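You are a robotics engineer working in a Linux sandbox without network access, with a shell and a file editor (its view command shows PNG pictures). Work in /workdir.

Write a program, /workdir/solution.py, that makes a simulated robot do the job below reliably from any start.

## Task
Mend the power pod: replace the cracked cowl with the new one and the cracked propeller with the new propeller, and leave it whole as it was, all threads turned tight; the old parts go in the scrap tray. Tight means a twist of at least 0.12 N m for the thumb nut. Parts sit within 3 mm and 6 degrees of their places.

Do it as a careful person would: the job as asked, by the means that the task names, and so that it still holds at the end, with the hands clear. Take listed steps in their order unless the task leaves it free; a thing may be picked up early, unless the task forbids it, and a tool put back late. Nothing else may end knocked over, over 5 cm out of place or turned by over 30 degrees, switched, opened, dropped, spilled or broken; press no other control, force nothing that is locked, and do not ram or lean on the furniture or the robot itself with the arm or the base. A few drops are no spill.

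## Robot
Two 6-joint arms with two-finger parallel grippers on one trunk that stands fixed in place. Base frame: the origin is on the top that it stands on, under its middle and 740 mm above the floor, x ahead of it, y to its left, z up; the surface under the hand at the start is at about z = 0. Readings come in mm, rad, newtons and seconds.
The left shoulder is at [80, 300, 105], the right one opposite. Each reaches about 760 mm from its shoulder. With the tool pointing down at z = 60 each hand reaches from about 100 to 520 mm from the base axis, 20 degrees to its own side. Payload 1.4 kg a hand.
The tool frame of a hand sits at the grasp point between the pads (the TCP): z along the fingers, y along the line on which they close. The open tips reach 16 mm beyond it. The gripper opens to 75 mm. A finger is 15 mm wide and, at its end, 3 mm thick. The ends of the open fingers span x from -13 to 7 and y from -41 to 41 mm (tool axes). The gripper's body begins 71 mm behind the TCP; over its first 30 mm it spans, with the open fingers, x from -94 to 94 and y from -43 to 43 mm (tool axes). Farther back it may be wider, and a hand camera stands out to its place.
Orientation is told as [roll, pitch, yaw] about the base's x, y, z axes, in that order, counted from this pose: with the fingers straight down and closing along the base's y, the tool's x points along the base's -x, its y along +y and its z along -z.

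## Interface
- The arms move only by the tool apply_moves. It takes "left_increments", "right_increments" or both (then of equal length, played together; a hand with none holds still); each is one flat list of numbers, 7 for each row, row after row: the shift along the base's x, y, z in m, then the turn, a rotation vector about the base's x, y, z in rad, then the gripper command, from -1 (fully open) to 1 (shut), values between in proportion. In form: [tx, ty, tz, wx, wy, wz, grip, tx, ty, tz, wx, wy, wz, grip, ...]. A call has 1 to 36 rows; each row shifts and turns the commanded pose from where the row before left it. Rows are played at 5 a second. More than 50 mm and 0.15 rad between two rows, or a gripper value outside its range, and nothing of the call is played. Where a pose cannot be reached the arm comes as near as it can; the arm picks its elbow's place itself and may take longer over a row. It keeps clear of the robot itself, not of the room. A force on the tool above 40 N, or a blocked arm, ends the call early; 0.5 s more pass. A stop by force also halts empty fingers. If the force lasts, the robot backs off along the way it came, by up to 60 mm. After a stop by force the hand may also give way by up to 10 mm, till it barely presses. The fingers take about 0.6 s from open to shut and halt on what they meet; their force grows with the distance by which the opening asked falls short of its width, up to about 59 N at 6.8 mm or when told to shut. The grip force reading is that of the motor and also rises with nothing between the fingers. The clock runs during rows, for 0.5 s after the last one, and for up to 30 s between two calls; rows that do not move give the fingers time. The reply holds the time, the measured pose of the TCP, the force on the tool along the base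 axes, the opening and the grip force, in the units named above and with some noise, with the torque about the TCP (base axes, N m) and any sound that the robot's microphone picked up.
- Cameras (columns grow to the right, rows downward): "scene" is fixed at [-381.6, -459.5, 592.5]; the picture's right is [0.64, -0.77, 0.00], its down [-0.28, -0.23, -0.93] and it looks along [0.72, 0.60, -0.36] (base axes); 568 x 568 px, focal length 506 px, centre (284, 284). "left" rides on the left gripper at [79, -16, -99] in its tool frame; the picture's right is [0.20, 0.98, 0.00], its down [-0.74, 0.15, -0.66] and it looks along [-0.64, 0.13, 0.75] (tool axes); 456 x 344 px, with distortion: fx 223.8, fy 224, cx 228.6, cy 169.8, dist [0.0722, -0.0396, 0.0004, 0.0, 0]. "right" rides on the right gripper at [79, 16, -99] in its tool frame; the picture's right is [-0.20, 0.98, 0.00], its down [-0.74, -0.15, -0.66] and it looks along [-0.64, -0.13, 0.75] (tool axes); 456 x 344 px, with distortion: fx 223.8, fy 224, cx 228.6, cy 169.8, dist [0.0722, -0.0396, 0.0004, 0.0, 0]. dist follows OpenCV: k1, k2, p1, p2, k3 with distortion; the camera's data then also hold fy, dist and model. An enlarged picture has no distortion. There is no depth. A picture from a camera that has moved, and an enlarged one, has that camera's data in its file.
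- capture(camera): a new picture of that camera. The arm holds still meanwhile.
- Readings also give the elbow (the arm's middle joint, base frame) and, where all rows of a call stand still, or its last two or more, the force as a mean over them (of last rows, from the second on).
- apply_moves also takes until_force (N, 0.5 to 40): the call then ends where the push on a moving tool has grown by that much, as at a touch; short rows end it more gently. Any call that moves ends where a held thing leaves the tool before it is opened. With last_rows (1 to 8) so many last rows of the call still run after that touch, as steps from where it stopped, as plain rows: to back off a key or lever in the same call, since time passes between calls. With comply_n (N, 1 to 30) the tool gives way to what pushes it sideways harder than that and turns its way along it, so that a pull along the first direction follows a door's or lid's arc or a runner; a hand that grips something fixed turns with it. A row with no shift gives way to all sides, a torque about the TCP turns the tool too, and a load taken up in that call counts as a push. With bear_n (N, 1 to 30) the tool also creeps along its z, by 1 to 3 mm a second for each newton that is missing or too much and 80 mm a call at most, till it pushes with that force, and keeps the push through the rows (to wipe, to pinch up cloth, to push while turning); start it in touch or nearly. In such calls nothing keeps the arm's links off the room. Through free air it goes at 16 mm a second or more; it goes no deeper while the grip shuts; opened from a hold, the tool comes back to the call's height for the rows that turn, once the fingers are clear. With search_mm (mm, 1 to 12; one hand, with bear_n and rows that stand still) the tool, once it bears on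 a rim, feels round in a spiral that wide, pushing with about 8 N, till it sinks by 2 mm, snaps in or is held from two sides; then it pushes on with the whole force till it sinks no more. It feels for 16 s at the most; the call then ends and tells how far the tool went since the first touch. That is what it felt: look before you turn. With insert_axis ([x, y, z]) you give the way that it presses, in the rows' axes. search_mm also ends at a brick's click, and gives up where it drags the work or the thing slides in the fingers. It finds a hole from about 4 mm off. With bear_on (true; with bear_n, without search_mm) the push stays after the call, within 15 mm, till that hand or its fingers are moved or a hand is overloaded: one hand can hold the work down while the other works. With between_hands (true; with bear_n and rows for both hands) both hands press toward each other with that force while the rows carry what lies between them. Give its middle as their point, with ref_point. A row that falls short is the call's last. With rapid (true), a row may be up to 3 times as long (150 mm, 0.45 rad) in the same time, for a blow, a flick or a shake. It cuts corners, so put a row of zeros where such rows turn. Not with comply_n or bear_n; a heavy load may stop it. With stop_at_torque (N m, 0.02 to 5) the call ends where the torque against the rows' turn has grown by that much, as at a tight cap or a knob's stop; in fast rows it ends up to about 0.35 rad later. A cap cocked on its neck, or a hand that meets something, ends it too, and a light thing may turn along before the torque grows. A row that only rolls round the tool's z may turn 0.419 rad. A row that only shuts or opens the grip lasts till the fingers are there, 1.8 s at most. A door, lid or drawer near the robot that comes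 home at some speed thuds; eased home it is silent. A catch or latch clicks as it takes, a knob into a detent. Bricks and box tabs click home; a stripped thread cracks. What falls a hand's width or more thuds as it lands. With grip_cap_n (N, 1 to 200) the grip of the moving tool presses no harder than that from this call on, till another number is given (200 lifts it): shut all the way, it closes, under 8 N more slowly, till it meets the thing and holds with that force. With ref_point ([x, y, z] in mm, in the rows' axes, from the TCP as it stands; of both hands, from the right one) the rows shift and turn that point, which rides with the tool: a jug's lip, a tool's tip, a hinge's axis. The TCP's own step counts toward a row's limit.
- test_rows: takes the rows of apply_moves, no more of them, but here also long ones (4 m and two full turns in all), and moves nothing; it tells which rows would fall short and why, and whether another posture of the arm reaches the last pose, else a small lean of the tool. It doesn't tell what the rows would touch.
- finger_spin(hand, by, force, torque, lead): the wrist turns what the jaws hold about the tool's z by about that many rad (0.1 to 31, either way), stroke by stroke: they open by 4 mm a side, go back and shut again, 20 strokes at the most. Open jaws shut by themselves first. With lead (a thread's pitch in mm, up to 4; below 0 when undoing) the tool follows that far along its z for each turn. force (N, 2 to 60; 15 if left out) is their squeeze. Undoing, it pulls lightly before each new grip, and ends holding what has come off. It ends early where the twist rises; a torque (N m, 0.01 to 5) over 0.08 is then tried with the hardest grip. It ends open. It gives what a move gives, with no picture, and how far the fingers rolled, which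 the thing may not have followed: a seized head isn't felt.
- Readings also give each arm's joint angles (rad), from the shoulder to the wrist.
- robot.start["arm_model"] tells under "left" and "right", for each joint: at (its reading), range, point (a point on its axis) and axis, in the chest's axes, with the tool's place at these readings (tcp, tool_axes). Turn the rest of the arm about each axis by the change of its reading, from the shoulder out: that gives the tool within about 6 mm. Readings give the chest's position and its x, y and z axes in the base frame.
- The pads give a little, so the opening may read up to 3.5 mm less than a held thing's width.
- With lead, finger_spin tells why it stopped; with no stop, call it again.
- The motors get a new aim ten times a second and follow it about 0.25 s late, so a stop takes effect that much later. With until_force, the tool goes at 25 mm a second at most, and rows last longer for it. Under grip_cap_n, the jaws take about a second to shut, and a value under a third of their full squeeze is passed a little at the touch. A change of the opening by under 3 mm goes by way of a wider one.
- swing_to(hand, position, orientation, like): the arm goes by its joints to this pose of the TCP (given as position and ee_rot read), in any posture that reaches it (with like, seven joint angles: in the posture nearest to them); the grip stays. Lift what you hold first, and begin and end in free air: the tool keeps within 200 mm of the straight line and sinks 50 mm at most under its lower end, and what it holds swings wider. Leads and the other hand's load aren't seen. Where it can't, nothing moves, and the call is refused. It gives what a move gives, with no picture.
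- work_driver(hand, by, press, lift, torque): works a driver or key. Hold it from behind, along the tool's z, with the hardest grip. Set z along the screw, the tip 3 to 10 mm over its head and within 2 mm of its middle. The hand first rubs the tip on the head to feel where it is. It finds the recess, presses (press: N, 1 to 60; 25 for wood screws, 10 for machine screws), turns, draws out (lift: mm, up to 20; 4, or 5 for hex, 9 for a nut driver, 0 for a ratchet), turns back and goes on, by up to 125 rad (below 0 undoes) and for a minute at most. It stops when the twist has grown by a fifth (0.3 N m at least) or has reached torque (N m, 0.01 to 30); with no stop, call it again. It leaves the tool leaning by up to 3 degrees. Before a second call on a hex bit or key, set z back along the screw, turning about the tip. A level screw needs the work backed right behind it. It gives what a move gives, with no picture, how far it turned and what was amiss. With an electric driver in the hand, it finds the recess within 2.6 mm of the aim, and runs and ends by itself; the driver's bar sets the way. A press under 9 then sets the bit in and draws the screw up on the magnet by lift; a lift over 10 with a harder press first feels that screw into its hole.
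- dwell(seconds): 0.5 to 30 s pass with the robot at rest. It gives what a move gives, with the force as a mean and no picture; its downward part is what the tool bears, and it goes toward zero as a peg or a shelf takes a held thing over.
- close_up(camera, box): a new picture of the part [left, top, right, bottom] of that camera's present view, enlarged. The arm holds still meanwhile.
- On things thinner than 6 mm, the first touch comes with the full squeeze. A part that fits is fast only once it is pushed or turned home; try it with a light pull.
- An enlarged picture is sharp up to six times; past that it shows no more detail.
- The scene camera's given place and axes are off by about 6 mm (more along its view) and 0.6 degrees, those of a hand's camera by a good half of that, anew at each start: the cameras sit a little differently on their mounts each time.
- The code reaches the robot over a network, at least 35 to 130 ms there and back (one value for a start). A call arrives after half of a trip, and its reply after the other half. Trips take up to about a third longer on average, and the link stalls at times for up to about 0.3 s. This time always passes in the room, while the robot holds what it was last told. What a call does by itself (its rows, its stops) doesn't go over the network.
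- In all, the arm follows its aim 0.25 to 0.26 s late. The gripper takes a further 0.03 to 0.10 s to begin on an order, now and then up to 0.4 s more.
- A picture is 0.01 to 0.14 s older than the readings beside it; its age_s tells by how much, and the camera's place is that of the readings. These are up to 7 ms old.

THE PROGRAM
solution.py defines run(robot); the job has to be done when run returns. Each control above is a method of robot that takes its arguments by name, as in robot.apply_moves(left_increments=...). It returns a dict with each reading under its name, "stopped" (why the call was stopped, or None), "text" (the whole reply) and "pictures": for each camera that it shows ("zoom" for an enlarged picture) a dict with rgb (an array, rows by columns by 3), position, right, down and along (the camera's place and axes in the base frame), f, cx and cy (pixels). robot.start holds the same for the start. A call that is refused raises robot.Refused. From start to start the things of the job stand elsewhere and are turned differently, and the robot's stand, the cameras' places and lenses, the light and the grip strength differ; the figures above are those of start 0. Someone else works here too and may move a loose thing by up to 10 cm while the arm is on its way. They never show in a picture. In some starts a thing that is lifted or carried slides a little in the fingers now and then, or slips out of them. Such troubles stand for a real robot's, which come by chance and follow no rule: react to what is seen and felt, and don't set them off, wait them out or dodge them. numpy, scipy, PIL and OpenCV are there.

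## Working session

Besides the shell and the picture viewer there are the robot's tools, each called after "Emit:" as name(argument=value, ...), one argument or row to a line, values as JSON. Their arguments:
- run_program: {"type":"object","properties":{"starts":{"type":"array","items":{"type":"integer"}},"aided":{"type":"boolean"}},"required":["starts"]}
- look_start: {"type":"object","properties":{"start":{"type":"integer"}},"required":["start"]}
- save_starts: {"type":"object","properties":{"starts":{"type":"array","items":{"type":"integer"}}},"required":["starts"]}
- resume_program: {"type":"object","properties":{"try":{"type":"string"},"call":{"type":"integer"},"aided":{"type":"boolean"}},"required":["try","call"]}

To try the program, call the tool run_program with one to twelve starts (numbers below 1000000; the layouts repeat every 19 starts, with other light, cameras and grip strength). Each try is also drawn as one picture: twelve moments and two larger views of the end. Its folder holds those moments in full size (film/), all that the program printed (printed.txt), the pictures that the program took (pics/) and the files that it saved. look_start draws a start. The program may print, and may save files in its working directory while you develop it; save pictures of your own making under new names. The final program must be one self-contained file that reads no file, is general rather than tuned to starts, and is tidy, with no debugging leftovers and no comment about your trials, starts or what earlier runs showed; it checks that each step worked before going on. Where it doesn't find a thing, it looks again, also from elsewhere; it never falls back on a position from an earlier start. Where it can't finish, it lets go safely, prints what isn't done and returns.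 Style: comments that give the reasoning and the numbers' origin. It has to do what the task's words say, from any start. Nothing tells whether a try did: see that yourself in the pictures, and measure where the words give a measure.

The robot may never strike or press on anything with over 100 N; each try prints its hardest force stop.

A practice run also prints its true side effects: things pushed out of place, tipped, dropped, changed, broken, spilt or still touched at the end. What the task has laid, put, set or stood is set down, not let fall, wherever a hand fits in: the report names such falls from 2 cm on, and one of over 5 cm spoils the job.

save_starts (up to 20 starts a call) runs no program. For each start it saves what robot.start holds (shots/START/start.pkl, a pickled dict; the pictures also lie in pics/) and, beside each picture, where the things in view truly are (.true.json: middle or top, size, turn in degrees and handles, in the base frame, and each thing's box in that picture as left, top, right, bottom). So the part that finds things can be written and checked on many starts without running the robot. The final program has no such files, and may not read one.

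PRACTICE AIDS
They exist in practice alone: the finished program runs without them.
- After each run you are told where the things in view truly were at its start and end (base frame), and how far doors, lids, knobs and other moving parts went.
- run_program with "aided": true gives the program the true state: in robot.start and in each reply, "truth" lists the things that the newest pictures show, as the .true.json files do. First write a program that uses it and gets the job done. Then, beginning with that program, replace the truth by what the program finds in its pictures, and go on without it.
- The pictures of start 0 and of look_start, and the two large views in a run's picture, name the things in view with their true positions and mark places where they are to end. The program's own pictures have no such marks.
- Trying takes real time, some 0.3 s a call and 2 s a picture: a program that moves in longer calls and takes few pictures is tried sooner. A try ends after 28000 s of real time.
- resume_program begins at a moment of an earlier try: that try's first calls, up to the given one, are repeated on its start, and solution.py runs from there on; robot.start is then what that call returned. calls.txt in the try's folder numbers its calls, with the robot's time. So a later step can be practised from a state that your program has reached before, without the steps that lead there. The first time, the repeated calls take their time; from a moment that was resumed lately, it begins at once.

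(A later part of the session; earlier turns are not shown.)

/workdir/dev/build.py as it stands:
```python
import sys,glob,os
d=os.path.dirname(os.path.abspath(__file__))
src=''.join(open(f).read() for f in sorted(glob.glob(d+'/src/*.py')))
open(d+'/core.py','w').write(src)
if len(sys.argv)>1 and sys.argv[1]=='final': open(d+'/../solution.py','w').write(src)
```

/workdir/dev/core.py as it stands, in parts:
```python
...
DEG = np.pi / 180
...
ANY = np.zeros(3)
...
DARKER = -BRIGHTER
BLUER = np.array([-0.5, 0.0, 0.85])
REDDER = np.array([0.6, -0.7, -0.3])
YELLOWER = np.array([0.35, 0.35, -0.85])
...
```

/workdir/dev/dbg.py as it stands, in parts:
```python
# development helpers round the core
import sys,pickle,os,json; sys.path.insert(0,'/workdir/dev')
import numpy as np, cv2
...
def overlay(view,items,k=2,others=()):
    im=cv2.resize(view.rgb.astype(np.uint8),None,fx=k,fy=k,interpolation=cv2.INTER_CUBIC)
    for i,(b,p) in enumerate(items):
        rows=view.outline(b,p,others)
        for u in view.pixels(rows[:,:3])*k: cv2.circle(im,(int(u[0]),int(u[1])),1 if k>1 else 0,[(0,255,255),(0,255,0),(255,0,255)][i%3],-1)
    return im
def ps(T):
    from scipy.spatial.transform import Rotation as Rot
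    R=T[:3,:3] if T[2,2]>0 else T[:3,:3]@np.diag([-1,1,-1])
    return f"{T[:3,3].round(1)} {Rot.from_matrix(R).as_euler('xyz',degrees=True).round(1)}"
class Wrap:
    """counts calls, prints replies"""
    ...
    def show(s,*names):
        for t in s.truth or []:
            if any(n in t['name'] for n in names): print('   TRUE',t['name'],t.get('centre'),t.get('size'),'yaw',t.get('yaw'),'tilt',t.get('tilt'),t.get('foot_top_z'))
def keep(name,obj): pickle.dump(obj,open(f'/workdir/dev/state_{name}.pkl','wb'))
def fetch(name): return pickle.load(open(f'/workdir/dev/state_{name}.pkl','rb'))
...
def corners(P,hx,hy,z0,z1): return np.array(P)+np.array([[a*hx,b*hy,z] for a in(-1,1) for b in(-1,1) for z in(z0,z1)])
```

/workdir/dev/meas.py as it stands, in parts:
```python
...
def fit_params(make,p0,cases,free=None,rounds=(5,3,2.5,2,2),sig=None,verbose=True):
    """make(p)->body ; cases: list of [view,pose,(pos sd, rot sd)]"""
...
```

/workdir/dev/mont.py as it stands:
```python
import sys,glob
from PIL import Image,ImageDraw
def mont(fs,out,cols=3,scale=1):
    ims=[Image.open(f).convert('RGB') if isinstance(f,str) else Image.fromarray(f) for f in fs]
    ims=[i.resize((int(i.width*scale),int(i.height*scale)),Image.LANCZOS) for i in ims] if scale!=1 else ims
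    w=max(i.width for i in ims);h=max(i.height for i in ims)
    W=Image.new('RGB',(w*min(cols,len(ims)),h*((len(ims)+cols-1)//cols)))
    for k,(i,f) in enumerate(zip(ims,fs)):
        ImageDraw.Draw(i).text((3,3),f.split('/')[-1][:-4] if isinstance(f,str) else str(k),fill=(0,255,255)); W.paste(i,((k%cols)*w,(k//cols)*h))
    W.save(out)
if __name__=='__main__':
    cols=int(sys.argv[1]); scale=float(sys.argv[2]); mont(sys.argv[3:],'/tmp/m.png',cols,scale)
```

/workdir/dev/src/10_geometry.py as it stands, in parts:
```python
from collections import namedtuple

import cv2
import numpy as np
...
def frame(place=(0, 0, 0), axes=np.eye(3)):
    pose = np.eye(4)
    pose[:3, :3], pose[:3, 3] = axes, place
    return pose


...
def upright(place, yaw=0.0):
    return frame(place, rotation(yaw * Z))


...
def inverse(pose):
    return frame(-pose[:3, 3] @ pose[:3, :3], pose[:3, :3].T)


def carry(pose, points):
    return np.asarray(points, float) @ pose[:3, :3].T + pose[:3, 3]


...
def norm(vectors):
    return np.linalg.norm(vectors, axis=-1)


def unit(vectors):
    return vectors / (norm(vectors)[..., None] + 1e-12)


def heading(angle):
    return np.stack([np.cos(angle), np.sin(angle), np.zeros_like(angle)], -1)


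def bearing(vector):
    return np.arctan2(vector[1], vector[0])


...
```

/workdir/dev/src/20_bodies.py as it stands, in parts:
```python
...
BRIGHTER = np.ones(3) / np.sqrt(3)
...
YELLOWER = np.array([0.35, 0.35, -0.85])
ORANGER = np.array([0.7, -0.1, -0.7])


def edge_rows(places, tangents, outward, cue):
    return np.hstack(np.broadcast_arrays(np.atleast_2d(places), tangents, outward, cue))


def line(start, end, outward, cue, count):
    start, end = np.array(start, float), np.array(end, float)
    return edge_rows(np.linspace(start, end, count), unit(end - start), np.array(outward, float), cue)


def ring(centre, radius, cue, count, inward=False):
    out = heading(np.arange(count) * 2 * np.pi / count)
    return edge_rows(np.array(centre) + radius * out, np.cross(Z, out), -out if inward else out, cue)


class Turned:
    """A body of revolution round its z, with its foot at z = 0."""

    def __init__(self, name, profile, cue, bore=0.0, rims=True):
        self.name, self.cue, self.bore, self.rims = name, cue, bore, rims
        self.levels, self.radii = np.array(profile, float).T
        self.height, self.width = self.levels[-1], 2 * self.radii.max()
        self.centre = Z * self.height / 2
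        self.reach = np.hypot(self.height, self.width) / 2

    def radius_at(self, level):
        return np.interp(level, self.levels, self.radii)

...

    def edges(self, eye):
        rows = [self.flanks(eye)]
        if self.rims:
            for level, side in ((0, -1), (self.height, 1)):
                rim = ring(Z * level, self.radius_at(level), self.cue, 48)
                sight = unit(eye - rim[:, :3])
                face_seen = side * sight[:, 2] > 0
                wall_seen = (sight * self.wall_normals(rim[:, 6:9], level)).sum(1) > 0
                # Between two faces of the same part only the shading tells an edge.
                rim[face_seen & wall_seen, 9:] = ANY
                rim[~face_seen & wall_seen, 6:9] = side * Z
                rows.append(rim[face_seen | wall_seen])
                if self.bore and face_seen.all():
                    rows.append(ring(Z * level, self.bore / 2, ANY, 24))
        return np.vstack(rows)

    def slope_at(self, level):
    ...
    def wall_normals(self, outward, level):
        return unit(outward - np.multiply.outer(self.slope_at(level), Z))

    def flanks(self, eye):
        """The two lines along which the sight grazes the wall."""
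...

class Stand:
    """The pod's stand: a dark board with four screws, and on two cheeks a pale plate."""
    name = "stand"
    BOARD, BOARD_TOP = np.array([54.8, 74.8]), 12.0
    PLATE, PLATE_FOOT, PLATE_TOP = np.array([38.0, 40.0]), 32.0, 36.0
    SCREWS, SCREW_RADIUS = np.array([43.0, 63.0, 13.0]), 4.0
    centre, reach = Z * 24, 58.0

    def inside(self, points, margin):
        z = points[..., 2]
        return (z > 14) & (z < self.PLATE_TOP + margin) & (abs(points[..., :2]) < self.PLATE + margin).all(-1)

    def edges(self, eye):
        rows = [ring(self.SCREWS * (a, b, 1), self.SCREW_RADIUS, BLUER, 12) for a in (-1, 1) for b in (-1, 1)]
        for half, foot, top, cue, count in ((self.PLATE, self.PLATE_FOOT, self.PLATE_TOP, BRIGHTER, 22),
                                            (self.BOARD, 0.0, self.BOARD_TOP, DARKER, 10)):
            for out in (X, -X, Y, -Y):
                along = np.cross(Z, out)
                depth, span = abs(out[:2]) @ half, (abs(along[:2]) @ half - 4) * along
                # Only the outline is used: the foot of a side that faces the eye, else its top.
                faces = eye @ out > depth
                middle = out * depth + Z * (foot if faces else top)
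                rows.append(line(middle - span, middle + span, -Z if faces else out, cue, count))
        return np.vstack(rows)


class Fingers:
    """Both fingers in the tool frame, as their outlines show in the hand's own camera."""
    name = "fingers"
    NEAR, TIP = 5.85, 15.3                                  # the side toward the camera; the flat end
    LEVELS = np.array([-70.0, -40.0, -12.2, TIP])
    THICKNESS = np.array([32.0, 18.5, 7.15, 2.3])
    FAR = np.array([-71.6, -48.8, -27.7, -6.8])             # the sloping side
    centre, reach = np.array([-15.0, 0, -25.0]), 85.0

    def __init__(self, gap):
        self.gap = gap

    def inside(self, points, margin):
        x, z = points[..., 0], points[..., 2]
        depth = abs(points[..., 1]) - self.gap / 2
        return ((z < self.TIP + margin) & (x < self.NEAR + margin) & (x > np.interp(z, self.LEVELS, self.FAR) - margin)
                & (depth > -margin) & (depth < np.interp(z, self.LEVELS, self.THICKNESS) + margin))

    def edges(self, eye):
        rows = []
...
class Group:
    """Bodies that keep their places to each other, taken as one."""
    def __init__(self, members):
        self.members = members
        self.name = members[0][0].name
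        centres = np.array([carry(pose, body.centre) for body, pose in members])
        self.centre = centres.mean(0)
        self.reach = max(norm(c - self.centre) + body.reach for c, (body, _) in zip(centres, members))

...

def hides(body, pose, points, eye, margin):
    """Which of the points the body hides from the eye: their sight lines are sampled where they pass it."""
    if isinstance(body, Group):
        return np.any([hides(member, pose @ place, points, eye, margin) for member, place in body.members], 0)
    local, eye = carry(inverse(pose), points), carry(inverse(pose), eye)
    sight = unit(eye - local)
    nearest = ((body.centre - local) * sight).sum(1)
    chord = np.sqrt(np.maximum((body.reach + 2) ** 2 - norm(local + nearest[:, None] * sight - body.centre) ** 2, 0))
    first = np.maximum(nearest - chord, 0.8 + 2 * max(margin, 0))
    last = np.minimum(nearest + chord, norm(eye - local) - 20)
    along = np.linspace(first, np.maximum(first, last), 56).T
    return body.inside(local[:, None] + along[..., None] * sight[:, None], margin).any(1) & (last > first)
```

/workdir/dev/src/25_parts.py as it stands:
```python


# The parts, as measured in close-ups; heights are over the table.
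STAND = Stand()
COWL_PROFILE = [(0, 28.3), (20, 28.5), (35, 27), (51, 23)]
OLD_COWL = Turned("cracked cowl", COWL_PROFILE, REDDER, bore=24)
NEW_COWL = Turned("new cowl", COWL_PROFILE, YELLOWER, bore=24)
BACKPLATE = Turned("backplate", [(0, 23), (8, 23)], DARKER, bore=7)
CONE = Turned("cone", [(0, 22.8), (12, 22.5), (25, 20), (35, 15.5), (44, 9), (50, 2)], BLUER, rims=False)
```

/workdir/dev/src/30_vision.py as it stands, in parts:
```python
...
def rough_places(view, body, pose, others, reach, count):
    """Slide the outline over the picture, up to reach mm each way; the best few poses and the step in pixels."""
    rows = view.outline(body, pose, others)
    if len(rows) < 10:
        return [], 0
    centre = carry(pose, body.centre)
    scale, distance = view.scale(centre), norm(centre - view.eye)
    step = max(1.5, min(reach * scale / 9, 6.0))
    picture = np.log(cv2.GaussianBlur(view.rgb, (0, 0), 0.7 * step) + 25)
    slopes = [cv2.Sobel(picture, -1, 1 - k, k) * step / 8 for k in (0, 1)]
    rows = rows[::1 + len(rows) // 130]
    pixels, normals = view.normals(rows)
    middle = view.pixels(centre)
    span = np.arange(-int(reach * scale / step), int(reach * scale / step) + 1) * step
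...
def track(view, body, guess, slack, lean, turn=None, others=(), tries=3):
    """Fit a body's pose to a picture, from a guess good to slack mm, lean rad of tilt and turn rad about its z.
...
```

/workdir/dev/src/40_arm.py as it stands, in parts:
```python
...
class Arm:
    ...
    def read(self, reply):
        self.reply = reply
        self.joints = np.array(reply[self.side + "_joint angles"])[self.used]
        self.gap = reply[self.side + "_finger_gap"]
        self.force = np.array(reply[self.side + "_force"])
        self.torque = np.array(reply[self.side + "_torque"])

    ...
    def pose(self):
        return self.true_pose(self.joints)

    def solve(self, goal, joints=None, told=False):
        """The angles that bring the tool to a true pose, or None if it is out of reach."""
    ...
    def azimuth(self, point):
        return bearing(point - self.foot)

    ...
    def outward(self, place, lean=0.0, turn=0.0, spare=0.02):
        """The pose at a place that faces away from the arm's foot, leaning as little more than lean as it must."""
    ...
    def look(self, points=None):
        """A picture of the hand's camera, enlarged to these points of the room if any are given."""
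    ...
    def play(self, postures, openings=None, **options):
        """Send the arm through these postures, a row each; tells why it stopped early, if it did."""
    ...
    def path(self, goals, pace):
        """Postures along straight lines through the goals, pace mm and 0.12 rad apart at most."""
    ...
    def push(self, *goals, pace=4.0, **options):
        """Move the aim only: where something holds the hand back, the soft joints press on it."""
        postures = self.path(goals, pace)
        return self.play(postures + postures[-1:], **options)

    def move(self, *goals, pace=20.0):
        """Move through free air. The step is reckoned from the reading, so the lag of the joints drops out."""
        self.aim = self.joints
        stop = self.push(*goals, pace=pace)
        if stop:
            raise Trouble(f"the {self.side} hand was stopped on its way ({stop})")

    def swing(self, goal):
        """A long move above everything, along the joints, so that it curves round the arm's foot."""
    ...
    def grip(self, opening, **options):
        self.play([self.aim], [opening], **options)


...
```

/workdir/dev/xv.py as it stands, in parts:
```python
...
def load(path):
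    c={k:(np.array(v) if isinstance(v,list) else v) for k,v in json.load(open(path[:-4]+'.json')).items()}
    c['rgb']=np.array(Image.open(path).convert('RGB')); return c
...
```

View /tmp/m.png

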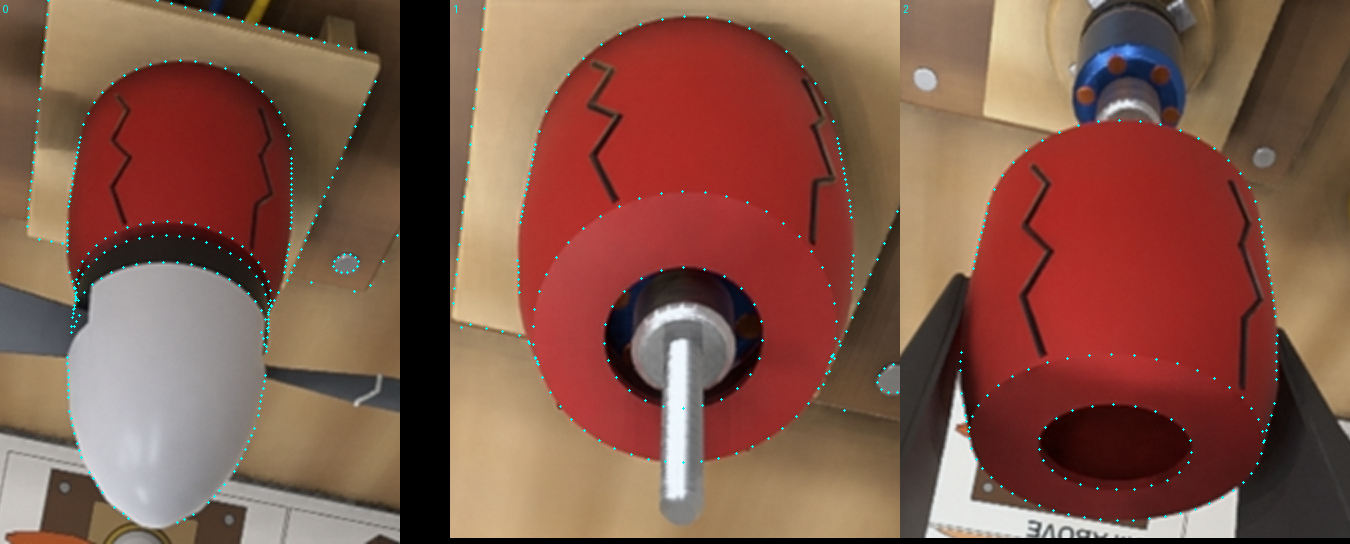

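```bash
cd /workdir; python3 - <<'EOF'
import re
p='/workdir/dev/src/25_parts.py'
open(p,'w').write('''

# The parts, as measured in close-ups; heights are over the table.
STAND = Stand()
COWL_PROFILE = [(0, 28.4), (26, 28.4), (35, 27.5), (41, 26.5), (46, 25.1), (51, 23.5)]
OLD_COWL = Turned("cracked cowl", COWL_PROFILE, REDDER, bore=24.7)
NEW_COWL = Turned("new cowl", COWL_PROFILE, YELLOWER, bore=24.7)
BACKPLATE = Turned("backplate", [(0, 23), (8, 23)], DARKER, bore=6.5)
WASHER = Turned("washer", [(0, 11.5), (6, 11.5)], ANY, bore=6.5)
NUT = Turned("nut", [(0, 10.8), (11, 10.8)], ANY, bore=7)
CONE = Turned("cone", [(50 * np.sin(a), 23.1 * np.cos(a)) for a in np.linspace(0, 1.52, 20)], BLUER, rims=False)
''')
EOF
cd dev; python3 build.py; cd ..; cat > /tmp/a.py <<'EOF'
import sys; sys.path.insert(0,'/workdir/dev')
from meas import *
V9=pickle.load(open('/workdir/runs/009_start1/views.pkl','rb'))
V15=pickle.load(open('/workdir/runs/015_start1/views.pkl','rb')); V11=pickle.load(open('/workdir/runs/011_start1/views.pkl','rb')); stand=upright([367,305,0])
S=[10,22,34,46,58,70,82,92,98]
class Blades:
    name='b'; centre=Z*4.5; reach=100
    def __init__(s,p): s.p=p
    def inside(s,pts,m): return np.zeros(pts.shape[:-1],bool)
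    def edges(s,eye):
        rows=[]; st=np.arange(12,98,2.)
        for end in(1,-1):
            for side,k in((1,'a'),(-1,'b')):
                f=lambda x:np.stack([end*side*np.interp(x,S,[s.p[f'w{k}{i}'] for i in S]),end*x,4.5+side*np.interp(x,S,[s.p[f'h{k}{i}'] for i in S])],1)
                pl=f(st); out=unit(pl-np.stack([0*st,end*st,4.5+0*st],1))
                rows.append(edge_rows(pl,unit(f(st+.5)-f(st-.5)),out,ANY))
        return np.vstack(rows)
p={}
for k in'ab':
    for i,w,h in zip(S,[4.5,6.3,8,9.3,9.3,8.5,7,4.5,2],[3,3.5,4,4,3.5,2.7,1.9,1,.4]): p[f'w{k}{i}']=w;p[f'h{k}{i}']=h*SG if (SG:=1) else 0
base=[(STAND,frame()),(OLD_COWL,frame(Z*36)),(BACKPLATE,frame(Z*91))]
HUB=Turned('h',[(0,9),(9,9)],ANY)
top=[(HUB,frame(Z*99)),(WASHER,frame(Z*108)),(NUT,frame(Z*114))]
cases=[]
for v in V11[1:10:2]:
    f=track(v,Group(base+top),stand,3,.5*DEG,.5*DEG); cases.append([v,f.pose,(.05,.02)]); print(ps(f.pose),f.share)
for sg in(1,-1):
    q={k:(x*sg if k[0]=='h' else x) for k,x in p.items()}
    mk=lambda p:Group([(Blades(p),frame(Z*99))]+top+base)
    print(sg,[round(track(c[0],Group([(Blades(q),frame(Z*99))]),c[1],.1,1e-4).share,2) for c in cases])
    if sg==1: q1=q
    else: q2=q
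pickle.dump(cases,open('/tmp/cases.pkl','wb'))
mont([overlay(c[0],[(mk(q),c[1])],1.5) for c in (cases[0],cases[3]) for q in (q1,q2)],'/tmp/m.png',2)
EOF
sed -i 's/h\*SG if (SG:=1) else 0/h/' /tmp/a.py; python3 /tmp/a.py
```

```text
[366.8 304.    0.2] [ 0.   0.2 -0.1] 0.7849103449888101
[367.5 304.9   0.5] [0.1 0.1 0. ] 0.6841402265246278
[367.4 305.5   0.3] [0.  0.1 0.1] 0.81955966062753
[365.5 305.7   0.2] [-0.   0.4  0.2] 0.6727807897806162
[366.  304.4   0.4] [-0.   0.3 -0. ] 0.6333022647439177
1 [np.float64(0.04), np.float64(0.05), np.float64(0.07), np.float64(0.21), np.float64(0.09)]
-1 [np.float64(0.53), np.float64(0.49), np.float64(0.27), np.float64(0.61), np.float64(0.59)]
```

View /tmp/m.png

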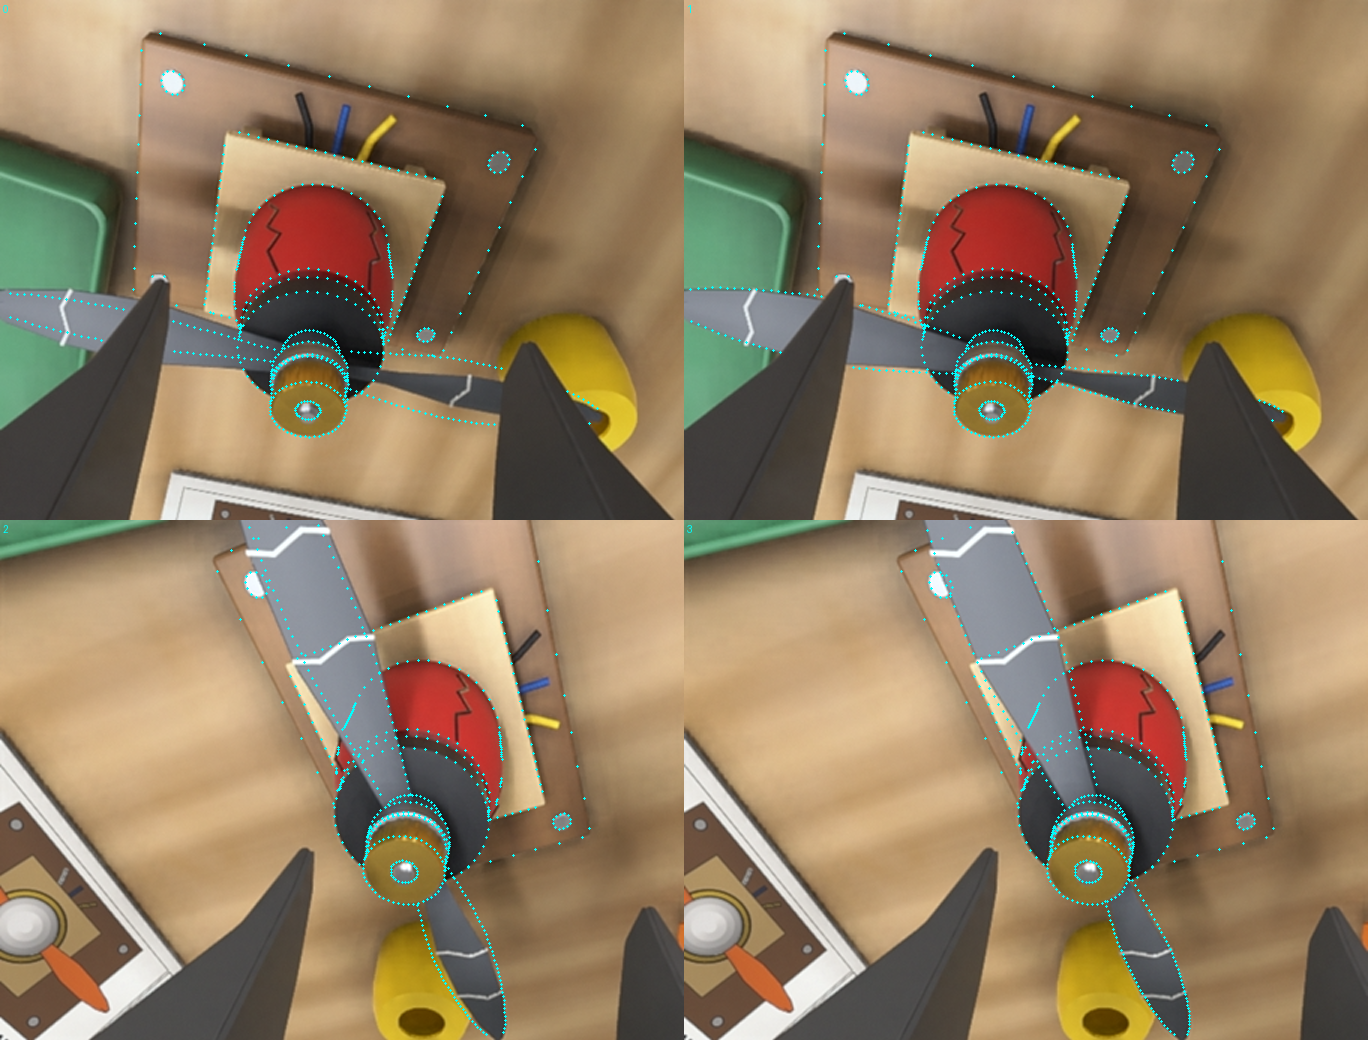

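```bash
cd /workdir; python3 - <<'EOF'
s=open('/tmp/a.py').read()
s=s[:s.index('cases=[]')]+'''
cases=pickle.load(open('/tmp/cases.pkl','rb'))
q={k:(-x if k[0]=='h' else x) for k,x in p.items()}
for v,f in V9[2:]:
    f=track(v,Group(base+[(CONE,frame(Z*99))]),f.pose,1,.3*DEG,.3*DEG); v.blockers.append((CONE,f.pose@frame(Z*99))); cases.append([v,f.pose,(.05,.02)])
for c in cases: c[0].blockers+= [(b,c[1]@T) for b,T in top]
mk=lambda p:Group([(Blades(p),frame(Z*99))])
r=fit_params(mk,q,cases,verbose=False,rounds=(5,4,3,3,2,2))
for k in('wa','wb','ha','hb'): print(k,[round(r[f'{k}{i}'],1) for i in S])
print([round(track(c[0],mk(r),c[1],.1,1e-4).share,2) for c in cases])
def mk(p): return Group([(Turned('h',[(0,p['rh']),(9,p['rh'])],ANY),frame(Z*99)),(Turned('w',[(0,p['rw']),(p['zw']-108,p['rw'])],ANY),frame(Z*108)),(Turned('n',[(0,p['rn']),(p['zn']-114-1,p['rn']),(p['zn']-114,p['rt'])],YELLOWER),frame(Z*114)),(BACKPLATE,frame(Z*p['zb'])),(Turned('s',[(0,2),(.1,2)],ANY),frame(Z*128.1))])
c2=[[v,c[1].copy(),(.1,.03)] for v,c in zip(V11[0:10:2],cases)]
r=fit_params(mk,dict(rh=9,rw=11.5,zw=114,rn=10.8,zn=125,rt=10.5,zb=91),c2)
mont([overlay(c[0],[(mk(r),c[1])],2)[130:560,250:700] for c in c2[:5:2]],'/tmp/m.png',3)
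'''
open('/tmp/b.py','w').write(s)
EOF
python3 /tmp/b.py
```

```text
wa [np.float64(4.0), np.float64(5.2), np.float64(6.9), np.float64(9.0), np.float64(9.3), np.float64(8.5), np.float64(6.6), np.float64(4.4), np.float64(1.3)]
wb [np.float64(4.0), np.float64(5.1), np.float64(6.8), np.float64(9.0), np.float64(9.3), np.float64(8.8), np.float64(6.9), np.float64(4.7), np.float64(1.8)]
ha [np.float64(-2.0), np.float64(-2.8), np.float64(-3.2), np.float64(-3.3), np.float64(-2.9), np.float64(-1.9), np.float64(-1.1), np.float64(-0.5), np.float64(0.6)]
hb [np.float64(-2.7), np.float64(-3.2), np.float64(-3.4), np.float64(-3.4), np.float64(-3.0), np.float64(-2.2), np.float64(-1.4), np.float64(-0.9), np.float64(-0.6)]
[np.float64(0.95), np.float64(0.96), np.float64(0.83), np.float64(0.92), np.float64(0.9), np.float64(0.95), np.float64(0.91), np.float64(0.97), np.float64(0.97)]
{'rh': '8.76±0.03', 'rw': '11.50±0.02', 'zw': '113.93±0.06', 'rn': '10.72±0.03', 'zn': '125.24±0.04', 'rt': '10.21±0.03', 'zb': '91.00±0.05'} [0.75, 0.75, 0.69, 0.75, 0.7]
```

View /tmp/m.png

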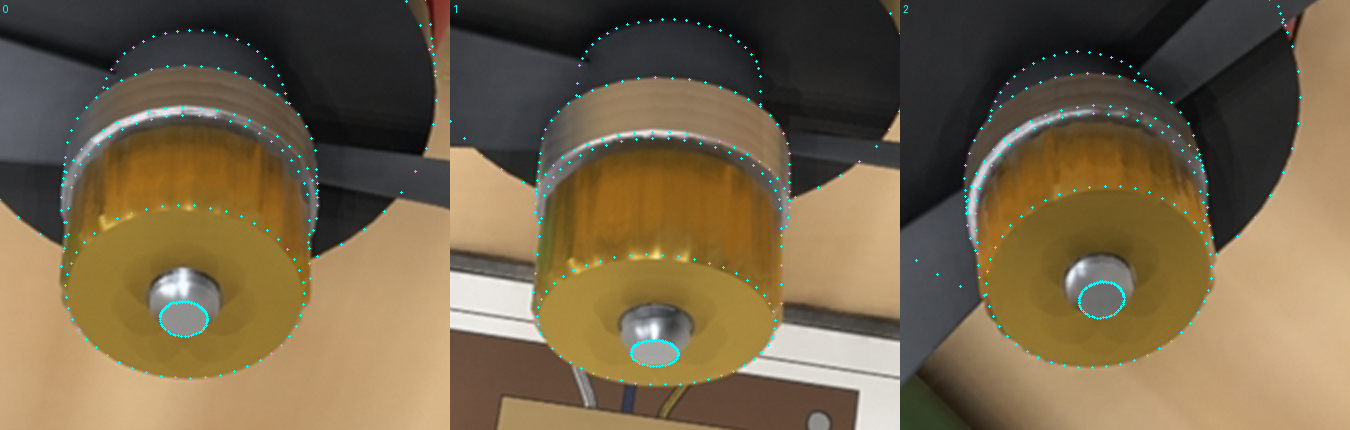

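```bash
cd /workdir; python3 - <<'EOF'
p='dev/src/20_bodies.py'; s=open(p).read()
s=s.replace('''ORANGER = np.array([0.7, -0.1, -0.7])
''','''ORANGER = np.array([0.7, -0.1, -0.7])
GREENER = np.array([-0.85, 0.45, 0.25])
WHITER = np.array([0.0, 0.3, 0.95])
''')
s=s.replace('''    def __init__(self, name, profile, cue, bore=0.0, rims=True):
        self.name, self.cue, self.bore, self.rims = name, cue, bore, rims
        self.levels, self.radii = np.array(profile, float).T
        self.height, self.width = self.levels[-1], 2 * self.radii.max()
        self.centre = Z * self.height / 2
        self.reach = np.hypot(self.height, self.width) / 2
''','''    period = 0.0                # the turn after which it looks the same again; 0 for any turn

    def __init__(self, profile, cue, bore=0.0):
        self.cue, self.bore = cue, bore
        self.levels, self.radii = np.array(profile, float).T
        self.height, self.width = self.levels[-1], 2 * self.radii.max()
        self.low, self.high = np.array([-self.width / 2, -self.width / 2, 0]), np.array([self.width / 2, self.width / 2, self.height])
''')
s=s.replace('''        rows = [self.flanks(eye)]
        if self.rims:
            for level, side in ((0, -1), (self.height, 1)):
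                rim = ring(Z * level, self.radius_at(level), self.cue, 48)
                sight = unit(eye - rim[:, :3])
                face_seen = side * sight[:, 2] > 0
                wall_seen = (sight * self.wall_normals(rim[:, 6:9], level)).sum(1) > 0
                # Between two faces of the same part only the shading tells an edge.
                rim[face_seen & wall_seen, 9:] = ANY
                rim[~face_seen & wall_seen, 6:9] = side * Z
                rows.append(rim[face_seen | wall_seen])
                if self.bore and face_seen.all():
                    rows.append(ring(Z * level, self.bore / 2, ANY, 24))
        return np.vstack(rows)
''','''        return np.vstack([self.flanks(eye), self.end(eye, 0.0, -1), self.end(eye, self.height, 1)])

    def end(self, eye, level, side):
        """The rim of the foot (side -1) or of the top (side 1), and the bore in it."""
        rim = ring(Z * level, self.radius_at(level), self.cue, 48)
        sight = unit(eye - rim[:, :3])
        face_seen = side * sight[:, 2] > 0
        wall_seen = (sight * self.wall_normals(rim[:, 6:9], level)).sum(1) > 0
        # Between two faces of the same part only the shading tells an edge.
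        rim[face_seen & wall_seen, 9:] = ANY
        rim[~face_seen & wall_seen, 6:9] = side * Z
        rim = rim[face_seen | wall_seen]
        return np.vstack([rim, ring(Z * level, self.bore / 2, ANY, 24)]) if self.bore and face_seen.all() else rim
''')
s=s.replace('''class Stand:
    """The pod's stand: a dark board with four screws, and on two cheeks a pale plate."""
    name = "stand"
''','''class Cone(Turned):
    """Half an ellipsoid, with a notch for each blade in its foot, along its y."""
    period = np.pi
    NOTCH, NOTCH_TOP = 30 * DEG, 10.0

    def __init__(self):
        super().__init__([(50 * np.sin(a), 23.1 * np.cos(a)) for a in np.linspace(0, 1.52, 20)], WHITER)

    def edges(self, eye):
        rows = np.vstack([self.flanks(eye), self.end(eye, 0.0, -1)])
        cut = (rows[:, 2] < self.NOTCH_TOP) & (abs(unit(rows[:, :2])[:, 1]) > np.cos(self.NOTCH))
        return np.vstack([rows[~cut], self.notches(eye)])

    def notches(self, eye):
        rows = []
        for middle in (np.pi / 2, -np.pi / 2):
            out = heading(middle + np.linspace(-0.85, 0.85, 12) * self.NOTCH)
            rows.append(edge_rows(out * self.radius_at(self.NOTCH_TOP) + Z * self.NOTCH_TOP, np.cross(Z, out), -Z, BRIGHTER))
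            for side in (-1, 1):
                out = heading(middle + side * self.NOTCH)
                rows.append(line(out * self.radius_at(1) + Z, out * self.radius_at(9) + 9 * Z, side * np.cross(out, Z), BRIGHTER, 9))
        rows = np.vstack(rows)
        return rows[(unit(rows[:, :2]) * unit(eye - rows[:, :3])[:, :2]).sum(1) > 0.08]


class Propeller(Turned):
    """A hub with two twisted blades along its y."""
    period = np.pi
    STATIONS = np.array([8.0, 22.0, 34.0, 46.0, 58.0, 70.0, 82.0, 92.0, 98.0])
    HALF_WIDTHS = np.array([3.8, 5.15, 6.85, 9.0, 9.3, 8.65, 6.75, 4.55, 1.5])
    RISES = np.array([2.3, 3.0, 3.3, 3.35, 2.95, 2.05, 1.25, 0.7, 0.1])     # of one edge; the other drops as much

    def __init__(self, cue):
        super().__init__([(0, 8.8), (9, 8.8)], cue, bore=6.5)
        self.low, self.high = np.array([-9.3, -98.0, 0.0]), np.array([9.3, 98.0, 9.0])

    def blade(self, along, across):
        """The point of a blade at that y; across runs from -1 at one edge to 1 at the other."""
        width, rise = (np.interp(abs(along), self.STATIONS, values) for values in (self.HALF_WIDTHS, self.RISES))
        return np.stack([across * width, along, self.height / 2 - np.sign(along) * across * rise], -1)

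    def inside(self, points, margin):
        width = np.interp(abs(points[..., 1]), self.STATIONS, self.HALF_WIDTHS)
        level = self.blade(points[..., 1], points[..., 0] / width)[..., 2]
        return super().inside(points, margin) | ((abs(points[..., 0]) < width + margin) & (abs(points[..., 2] - level) < 0.7)
                                                 & (abs(points[..., 1]) < self.high[1]))

    def edges(self, eye):
        along = np.r_[-96:-11:3.0, 12:97:3.0]
        return np.vstack([super().edges(eye)] + [
            edge_rows(self.blade(along, side), unit(self.blade(along + 0.5, side) - self.blade(along - 0.5, side)),
                      unit(self.blade(along, side) - self.blade(along, 0)), self.cue) for side in (-1, 1)])


def box_outline(eye, half, foot, top, cue, count, corner=4.0):
    """The outline of an upright box: the foot of each side that faces the eye, the top of the others."""
    rows = []
    for out in (X, -X, Y, -Y):
        along = np.cross(Z, out)
        depth, span = abs(out[:2]) @ half, (abs(along[:2]) @ half - corner) * along
        faces = eye @ out > depth
        middle = out * depth + Z * (foot if faces else top)
        rows.append(line(middle - span, middle + span, -Z if faces else out, cue, count))
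    return np.vstack(rows)


class Tray:
    """The scrap tray, with its long side along its y."""
    period, height, FLOOR = np.pi, 30.0, 4.0
    low, high = np.array([-75.0, -125.0, 0.0]), np.array([75.0, 125.0, 30.0])

    def inside(self, points, margin):
        return np.zeros(points.shape[:-1], bool)

    def edges(self, eye):
        return box_outline(eye, self.high[:2], 0.0, self.height, GREENER, 30, corner=18.0)


class Stand:
    """The pod's stand: a dark board with four screws, and on two cheeks a pale plate."""
''')
a=s.index('    centre, reach = Z * 24, 58.0'); b=s.index('class Fingers:')
s=s[:a]+'''    low, high = np.r_[-BOARD, 0], np.r_[BOARD, PLATE_TOP]

    def inside(self, points, margin):
        z = points[..., 2]
        return (z > 14) & (z < self.PLATE_TOP + margin) & (abs(points[..., :2]) < self.PLATE + margin).all(-1)

    def edges(self, eye):
        return np.vstack([*(ring(self.SCREWS * (a, b, 1), self.SCREW_RADIUS, BLUER, 12) for a in (-1, 1) for b in (-1, 1)),
                          box_outline(eye, self.PLATE, self.PLATE_FOOT, self.PLATE_TOP, BRIGHTER, 22),
                          box_outline(eye, self.BOARD, 0.0, self.BOARD_TOP, DARKER, 10)])


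'''+s[b:]
s=s.replace('''    name = "fingers"
''','').replace('''    centre, reach = np.array([-15.0, 0, -25.0]), 85.0

    def __init__(self, gap):
        self.gap = gap
''','''
    def __init__(self, gap):
        self.gap = gap
        self.low = np.array([self.FAR[0], -gap / 2 - self.THICKNESS[0], self.LEVELS[0]])
        self.high = np.array([self.NEAR, gap / 2 + self.THICKNESS[0], self.TIP])
''')
a=s.index('        self.name = members[0][0].name'); b=s.index('    def edges(self, eye):\n        return np.vstack([placed_edges')
s=s[:a]+'''        corners = np.vstack([corners_of(body, pose) for body, pose in members])
        self.low, self.high = corners.min(0), corners.max(0)

'''+s[b:]
a=s.index('def hides(')
s=s[:a]+'''def centre_of(body, pose):
    return carry(pose, (body.low + body.high) / 2)


def corners_of(body, pose, margin=0.0):
    return carry(pose, list(product(*zip(body.low - margin, body.high + margin))))


def hides(body, pose, points, eye, margin):
    """Which of the points the body hides from the eye: their sight lines are sampled inside its box."""
    if isinstance(body, Group):
        return np.any([hides(member, pose @ place, points, eye, margin) for member, place in body.members], 0)
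    local, eye = carry(inverse(pose), points), carry(inverse(pose), eye)
    sight = unit(eye - local)
    crossings = (np.array([body.low - 1, body.high + 1])[:, None] - local) / (sight + 1e-9)
    first = np.maximum(crossings.min(0).max(1), 0.8 + 2 * max(margin, 0))
    last = np.minimum(crossings.max(0).min(1), norm(eye - local) - 20)
    hidden = last > first
    along = np.linspace(first[hidden], last[hidden], 40).T
    hidden[hidden] = body.inside(local[hidden, None] + along[..., None] * sight[hidden, None], margin).any(1)
    return hidden
'''
open(p,'w').write(s)
p='dev/src/10_geometry.py'; s=open(p).read()
s=s.replace('from collections import namedtuple\n','from collections import namedtuple\nfrom itertools import product\n'); open(p,'w').write(s)
p='dev/src/30_vision.py'; s=open(p).read()
s=s.replace('centre = carry(pose, body.centre)','centre = centre_of(body, pose)'); open(p,'w').write(s)
open('dev/src/25_parts.py','w').write('''

# The parts, as measured in close-ups; heights are over the table.
STAND, TRAY, CONE = Stand(), Tray(), Cone()
COWL_PROFILE = [(0, 28.4), (26, 28.4), (35, 27.5), (41, 26.5), (46, 25.1), (51, 23.5)]
OLD_COWL, NEW_COWL = Turned(COWL_PROFILE, REDDER, bore=24.7), Turned(COWL_PROFILE, YELLOWER, bore=24.7)
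OLD_PROPELLER, NEW_PROPELLER = Propeller(BLUER), Propeller(ORANGER)
BACKPLATE = Turned([(0, 23), (8, 23)], DARKER, bore=6.5)
WASHER = Turned([(0, 11.5), (5.5, 11.5), (6, 11.2)], ANY, bore=6.6)
NUT = Turned([(0, 10.7), (10.2, 10.7), (11.2, 10.25)], YELLOWER, bore=6.6)
SHAFT_TIP = 128.2
MOTOR = [(Turned([(0, 14.6), (22, 14.6)], BLUER), frame(56 * Z))]
SHAFT = [(Turned([(0, 8), (12, 8)], ANY), frame(78 * Z)),
         (Turned([(0, 2.95), (36.2, 2.95), (37.2, 2)], ANY), frame(91 * Z))]
''')
EOF
cd dev; python3 build.py; cd ..
cat > solution.py <<'EOF'
import sys; sys.path.insert(0,'/workdir/dev')
from dbg import *
def run(robot):
    arm,stand,sc=fetch('f'); rb=arm.robot=Wrap(robot,172,False)
    P=stand[:3,3]; pics=[]; log=[]; e=heading(arm.azimuth(P))
    mounted=[]
    def pod(): return Group([(STAND,frame())]+(mounted or MOTOR)+SHAFT)
    def sight(held=None):
        v=arm.look(corners(P,45,48,10,150))
        oth=[(held[0],arm.pose@held[1])] if held else []
        f=track(v,pod(),stand,4,0.3*DEG,0.3*DEG,oth,tries=1); arm.local=stand@inverse(f.pose)@arm.local
        pics.append(overlay(v,[(pod(),f.pose)],1,oth)); return f
    def inhand(body,G):
        v=arm.look(corners_of(Turned([(0,body.width/2),(body.height,body.width/2)],ANY),arm.pose@G,6)); v.blockers=[(Fingers(body.width+1),arm.pose)]
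        f=track(v,body,arm.pose@G,3,2*DEG,3*DEG if body.period else None); pics.append(overlay(v,[(body,f.pose)],1)); log.append((v,f,arm.pose)); G=inverse(arm.pose)@f.pose
        print(' in hand',ps(G),round(f.share,2)); return G
    def pick(body,Q,level,lean=0,turn=0):
        Q=np.array(Q,float); h=15.3+level
        arm.swing(arm.outward(Q+Z*165,lean,turn)); arm.grip(min(75,body.width+18)); arm.move(arm.outward(Q+Z*(h+max(30,body.height)),lean,turn))
        v=arm.look(corners_of(body,upright(Q),8)); f=track(v,body,upright(Q),6,.3*DEG); print('table',ps(f.pose),round(f.share,2)); log.append((v,f,arm.pose))
        Q=f.pose[:3,3]; g=arm.outward(Q+Z*h,lean,turn); arm.move(g,pace=8); arm.grip(0); G=inverse(arm.pose)@upright(Q); print(' gap',arm.gap,ps(G))
        arm.move(arm.outward(Q+Z*170,lean,turn)); return inhand(body,G)
    def at(G,z,off=(0,0,0)):
        cur=arm.pose@G; return upright(P+off+Z*z,bearing(cur[:3,0]))@inverse(G)
    def hover(body,G,off,z=131.5):
        for k in range(4):
            arm.move(at(G,z+(1.5 if k==0 else 0),off),pace=5)
            if k==0: f=sight((body,G))
            miss=(arm.pose@G)[:3,3]-P-off
            if k and norm(miss[:2])<0.35: break
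        f=sight((body,G)); print('  hover',k,((arm.pose@G)[:3,3]-P).round(2),round(f.share,2))
    G=pick(NEW_COWL,[417,441,0],20,10*DEG)
    arm.swing(arm.outward(P+Z*180,10*DEG)); hover(NEW_COWL,G,np.zeros(3),134)
    arm.push(at(G,45),pace=10); print(ps(arm.pose@G)); arm.push(at(G,32),pace=4); print(ps(arm.pose@G),arm.force); arm.push(at(G,35.5)); arm.grip(75)
    arm.move(arm.outward(P+Z*165)); mounted.append((NEW_COWL,frame(Z*36))); sight(); rb.show('new cowl')
    G=pick(BACKPLATE,[236,202,0],1)
    arm.swing(arm.outward(P+Z*160))
    keep('g',(arm,stand,sc,G)); print('calls',rb.n)
    for off in([0,0,0],[1,0,0],[0,1.5,0],[-2,0,0],[0,-2.5,0]):
        off=np.array(off,float); hover(BACKPLATE,G,off)
        arm.push(at(G,120,off),pace=2); print(off,'->',((arm.pose@G)[:3,3]-P).round(2),arm.force)
        arm.push(at(G,135,off),pace=4); G=inhand(BACKPLATE,G)
    pickle.dump(log,open('views.pkl','wb'))
    mont(pics[:8],'m.png',4,0.75)
EOF
```

```text
(no output)
```

Emit:
resume_program(
  try="015_start1",
  call=172,
  aided=true,
)

```text
start 1: the program ran to its end; ended at 391 s after 74 calls; force stops 0; side effects: pp back is still touched; picture: runs/016_start1/film.png
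truly, at the start (base frame, mm): new cowl middle [417.0, 441.0, 26.0], turned -155.0 degrees; spinner backplate middle [367.0, 305.0, 95.0], turned -90.0 degrees; new propeller middle [253.0, 534.0, 20.0], turned -77.0 degrees; spinner cone middle [367.0, 305.0, 124.0], turned -90.0 degrees; cracked cowl middle [367.0, 305.0, 62.0], turned -90.0 degrees; cracked propeller middle [367.0, 305.0, 103.0], turned -90.0 degrees; scrap top [483.0, 133.0, 4.0], turned -98.0 degrees; red plug middle [434.0, -275.0, 6.0], turned -90.0 degrees; orange plug middle [430.0, -330.0, 6.0], turned -90.0 degrees; red plug middle [434.0, -215.0, 6.0], turned -90.0 degrees; red lead middle [313.0, -245.0, 3.0]; black plug middle [434.0, -160.0, 6.0], turned -90.0 degrees; scrap tray middle [483.0, 133.0, 15.0], turned -98.0 degrees; black lead middle [313.0, -130.0, 3.0]; black plug middle [434.0, -100.0, 6.0], turned -90.0 degrees; leaflet middle [657.0, 460.0, 133.0], turned -93.0 degrees
truly, at the end (base frame, mm): new cowl middle [367.0, 305.0, 62.0], turned -175.0 degrees; spinner backplate middle [370.0, 303.0, 138.0], turned -92.0 degrees; new propeller middle [253.0, 534.0, 20.0], turned -77.0 degrees; thick washer middle [226.0, 268.0, 3.0], turned -101.0 degrees; thumb nut middle [228.0, 321.0, 6.0], turned -170.0 degrees; spinner cone middle [228.0, 382.0, 25.0], turned -66.0 degrees; cracked cowl middle [571.0, 134.0, 33.0], turned -28.0 degrees; cracked propeller middle [466.0, 96.0, 24.0], turned -96.0 degrees; scrap top [483.0, 134.0, 4.0], turned -98.0 degrees; red plug middle [434.0, -275.0, 6.0], turned -90.0 degrees; orange plug middle [430.0, -330.0, 6.0], turned -90.0 degrees; red plug middle [434.0, -215.0, 6.0], turned -90.0 degrees; red lead middle [313.0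, -245.0, 3.0]; black plug middle [434.0, -160.0, 6.0], turned -90.0 degrees; black lead middle [313.0, -130.0, 3.0]; black plug middle [434.0, -100.0, 6.0], turned -90.0 degrees
table [418.4 441.4   3.7] [0.2 0.1 0. ] 0.92
 gap 56.3 [ 6.7  0.4 35.7] [ 3.8  9.6 21.7]
 in hand [ 6.4  0.1 35.8] [ 3.5  9.8 21.7] 0.79
  hover 2 [ -0.1   -0.09 134.61] 0.67
[369.1 306.   48.9] [  0.2  -0.5 -20.3]
[368.3 305.3  37.1] [  0.2  -0.4 -20.3] [-0.1  0.4  3.2]
   TRUE new cowl [367.0, 305.0, 62.0] [57.0, 57.0, 51.0] yaw -175.0 tilt 0 [36.0, 87.0]
table [237.9 203.7  -1.6] [-0.1  0.  -0. ] 0.86
 gap 44.7 [ 2.1  0.5 16.6] [ -0.2  -0.1 -28.5]
 in hand [ 1.3  0.1 16.5] [  0.2   0.  -28.5] 0.88
calls 201
  hover 3 [  0.22   0.24 130.67] 0.8
[0. 0. 0.] -> [ -0.06   0.56 120.41] [0.7 0.  0.3]
 in hand [ 1.2  0.1 16.6] [  0.2  -0.2 -28.5] 0.81
  hover 3 [  0.02   0.19 130.02] 0.81
[1. 0. 0.] -> [  0.9   -0.15 120.35] [0.8 0.9 0.7]
 in hand [ 1.2  0.1 16.7] [  0.2  -0.2 -28.5] 0.8
  hover 3 [ -0.79   1.24 129.95] 0.8
[0.  1.5 0. ] -> [ -0.1    0.99 126.82] [4.2 0.  8. ]
 in hand [ 1.2  0.1 16.7] [  0.2  -0.2 -28.5] 0.81
  hover 3 [ -1.66  -0.27 132.91] 0.8
[-2.  0.  0.] -> [ -1.09  -0.89 127.27] [2.2 0.6 4. ]
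 in hand [ 1.2  0.1 16.7] [  0.2  -0.2 -28.5] 0.81
  hover 3 [  0.74  -2.77 131.71] 0.81
[ 0.  -2.5  0. ] -> [  1.66  -2.66 126.69] [2.3 0.8 5.5]
 in hand [ 1.2  0.1 16.6] [  0.1  -0.2 -28.5] 0.82
```

```bash
cd /workdir; cat > dev/xp.py <<'EOF'
from dbg import *
class Xp:
    def __init__(s,robot,name,n):
        st=fetch(name); s.arm,s.stand,s.sc=st[:3]; s.extra=st[3:]; s.rb=s.arm.robot=Wrap(robot,n,False); s.P=s.stand[:3,3]; s.pics=[]; s.log=[]; s.mounted=[(NEW_COWL,frame(Z*36))]
    def save(s,name,*extra): keep(name,(s.arm,s.stand,s.sc,*extra)); print('state',name,'calls',s.rb.n)
    def pod(s): return Group([(STAND,frame())]+s.mounted+SHAFT)
    def sight(s,held=None):
        arm=s.arm; v=arm.look(corners(s.P,45,48,10,150))
        oth=[(held[0],arm.pose@held[1])] if held else []
        f=track(v,s.pod(),s.stand,4,0.3*DEG,0.3*DEG,oth,tries=1); arm.local=s.stand@inverse(f.pose)@arm.local
        return f
    def inhand(s,body,G):
        arm=s.arm; v=arm.look(corners_of(Turned([(0,body.width/2),(body.height,body.width/2)],ANY),arm.pose@G,6 if body.width>20 else 25)); v.blockers=[(Fingers(body.width+1),arm.pose)]
        f=track(v,body,arm.pose@G,3,2*DEG,3*DEG if body.period else None); s.pics.append(overlay(v,[(body,f.pose)],1)); s.log.append((v,f,arm.pose)); G=inverse(arm.pose)@f.pose
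        print(' in hand',ps(G),round(f.share,2)); return G
    def pick(s,body,Q,level,lean=0,turn=0,yaw=0):
        arm=s.arm; Q=np.array(Q,float); h=15.3+level
        arm.swing(arm.outward(Q*[1,1,0]+Z*165,lean,turn)); arm.grip(min(75,body.width+18)); arm.move(arm.outward(Q+Z*(h+max(30,body.height)),lean,turn))
        v=arm.look(corners_of(body,upright(Q,yaw),8)); f=track(v,body,upright(Q,yaw),6,.3*DEG,3*DEG if body.period else None); print('table',ps(f.pose),round(f.share,2)); s.log.append((v,f,arm.pose)); s.pics.append(overlay(v,[(body,f.pose)],1))
        Q=f.pose[:3,3]; g=arm.outward(Q+Z*h,lean,turn); arm.move(g,pace=8); arm.grip(0); G=inverse(arm.pose)@f.pose; print(' gap',arm.gap,ps(G))
        arm.move(arm.outward(Q+Z*(h+15),lean,turn),pace=5); arm.move(arm.outward(Q*[1,1,0]+Z*170,lean,turn)); return s.inhand(body,G)
    def at(s,G,z,off=(0,0,0),yaw=None):
        cur=s.arm.pose@G; return upright(s.P+off+Z*z,bearing(cur[:3,0]) if yaw is None else yaw)@inverse(G)
    def rel(s,G): return ((s.arm.pose@G)[:3,3]-s.P).round(2)
    def hover(s,body,G,off=np.zeros(3),z=131.5,look=True,yaw=None):
        s.arm.move(s.at(G,z+2,off,yaw),pace=5)
        if look: s.sight((body,G))
        s.arm.move(s.at(G,z,off,yaw),pace=5)
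    def spiral(s,G,off,z=124.5,R=4):
        arm=s.arm; g=s.at(G,z,off); t=np.linspace(0,1,31)
        q=[];j=arm.aim
        for r,a in zip(1+(R-1)*t,t*6*np.pi): j=arm.solve(frame(r*heading(a))@g,j); q.append(j)
        q+=[arm.solve(g,j)]*2
        arm.play(q)
    def done(s,cols=4,k=0.75):
        pickle.dump(s.log,open('views.pkl','wb'))
        if s.pics: mont([p.astype(np.uint8) for p in s.pics[:12]],'m.png',cols,k)
EOF
cat > solution.py <<'EOF'
import sys; sys.path.insert(0,'/workdir/dev')
from xp import *
def run(robot):
    x=Xp(robot,'g',201); arm=x.arm; G=x.extra[0]; first=True
    for off in([0,1.5,0],[-2,0,0],[0,-2.5,0],[2.5,0,0],[2,2.5,0]):
        off=np.array(off,float); x.hover(BACKPLATE,G,off,look=first); first=False
        arm.push(x.at(G,124.5,off),pace=2); a=x.rel(G); x.spiral(G,off); b=x.rel(G)
        arm.push(x.at(G,119,off),pace=2); print(off,a,'->',b,x.rel(G),arm.force)
        arm.push(x.at(G,135,off),pace=4)
    x.rb.loud=True
    for off in([0,1.5,0],[2.5,0,0]):
        off=np.array(off,float); x.hover(BACKPLATE,G,off,look=False)
        r=x.rb.apply_moves(left_increments=[0,0,0,0,0,0,1]*3,bear_n=6,search_mm=5,insert_axis=[0,0,-1]); arm.read(r); arm.aim=arm.joints; print(x.rel(G))
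        arm.push(x.at(G,135,off),pace=4)
    x.inhand(BACKPLATE,G)
    x.done()
EOF
```

```text
(no output)
```

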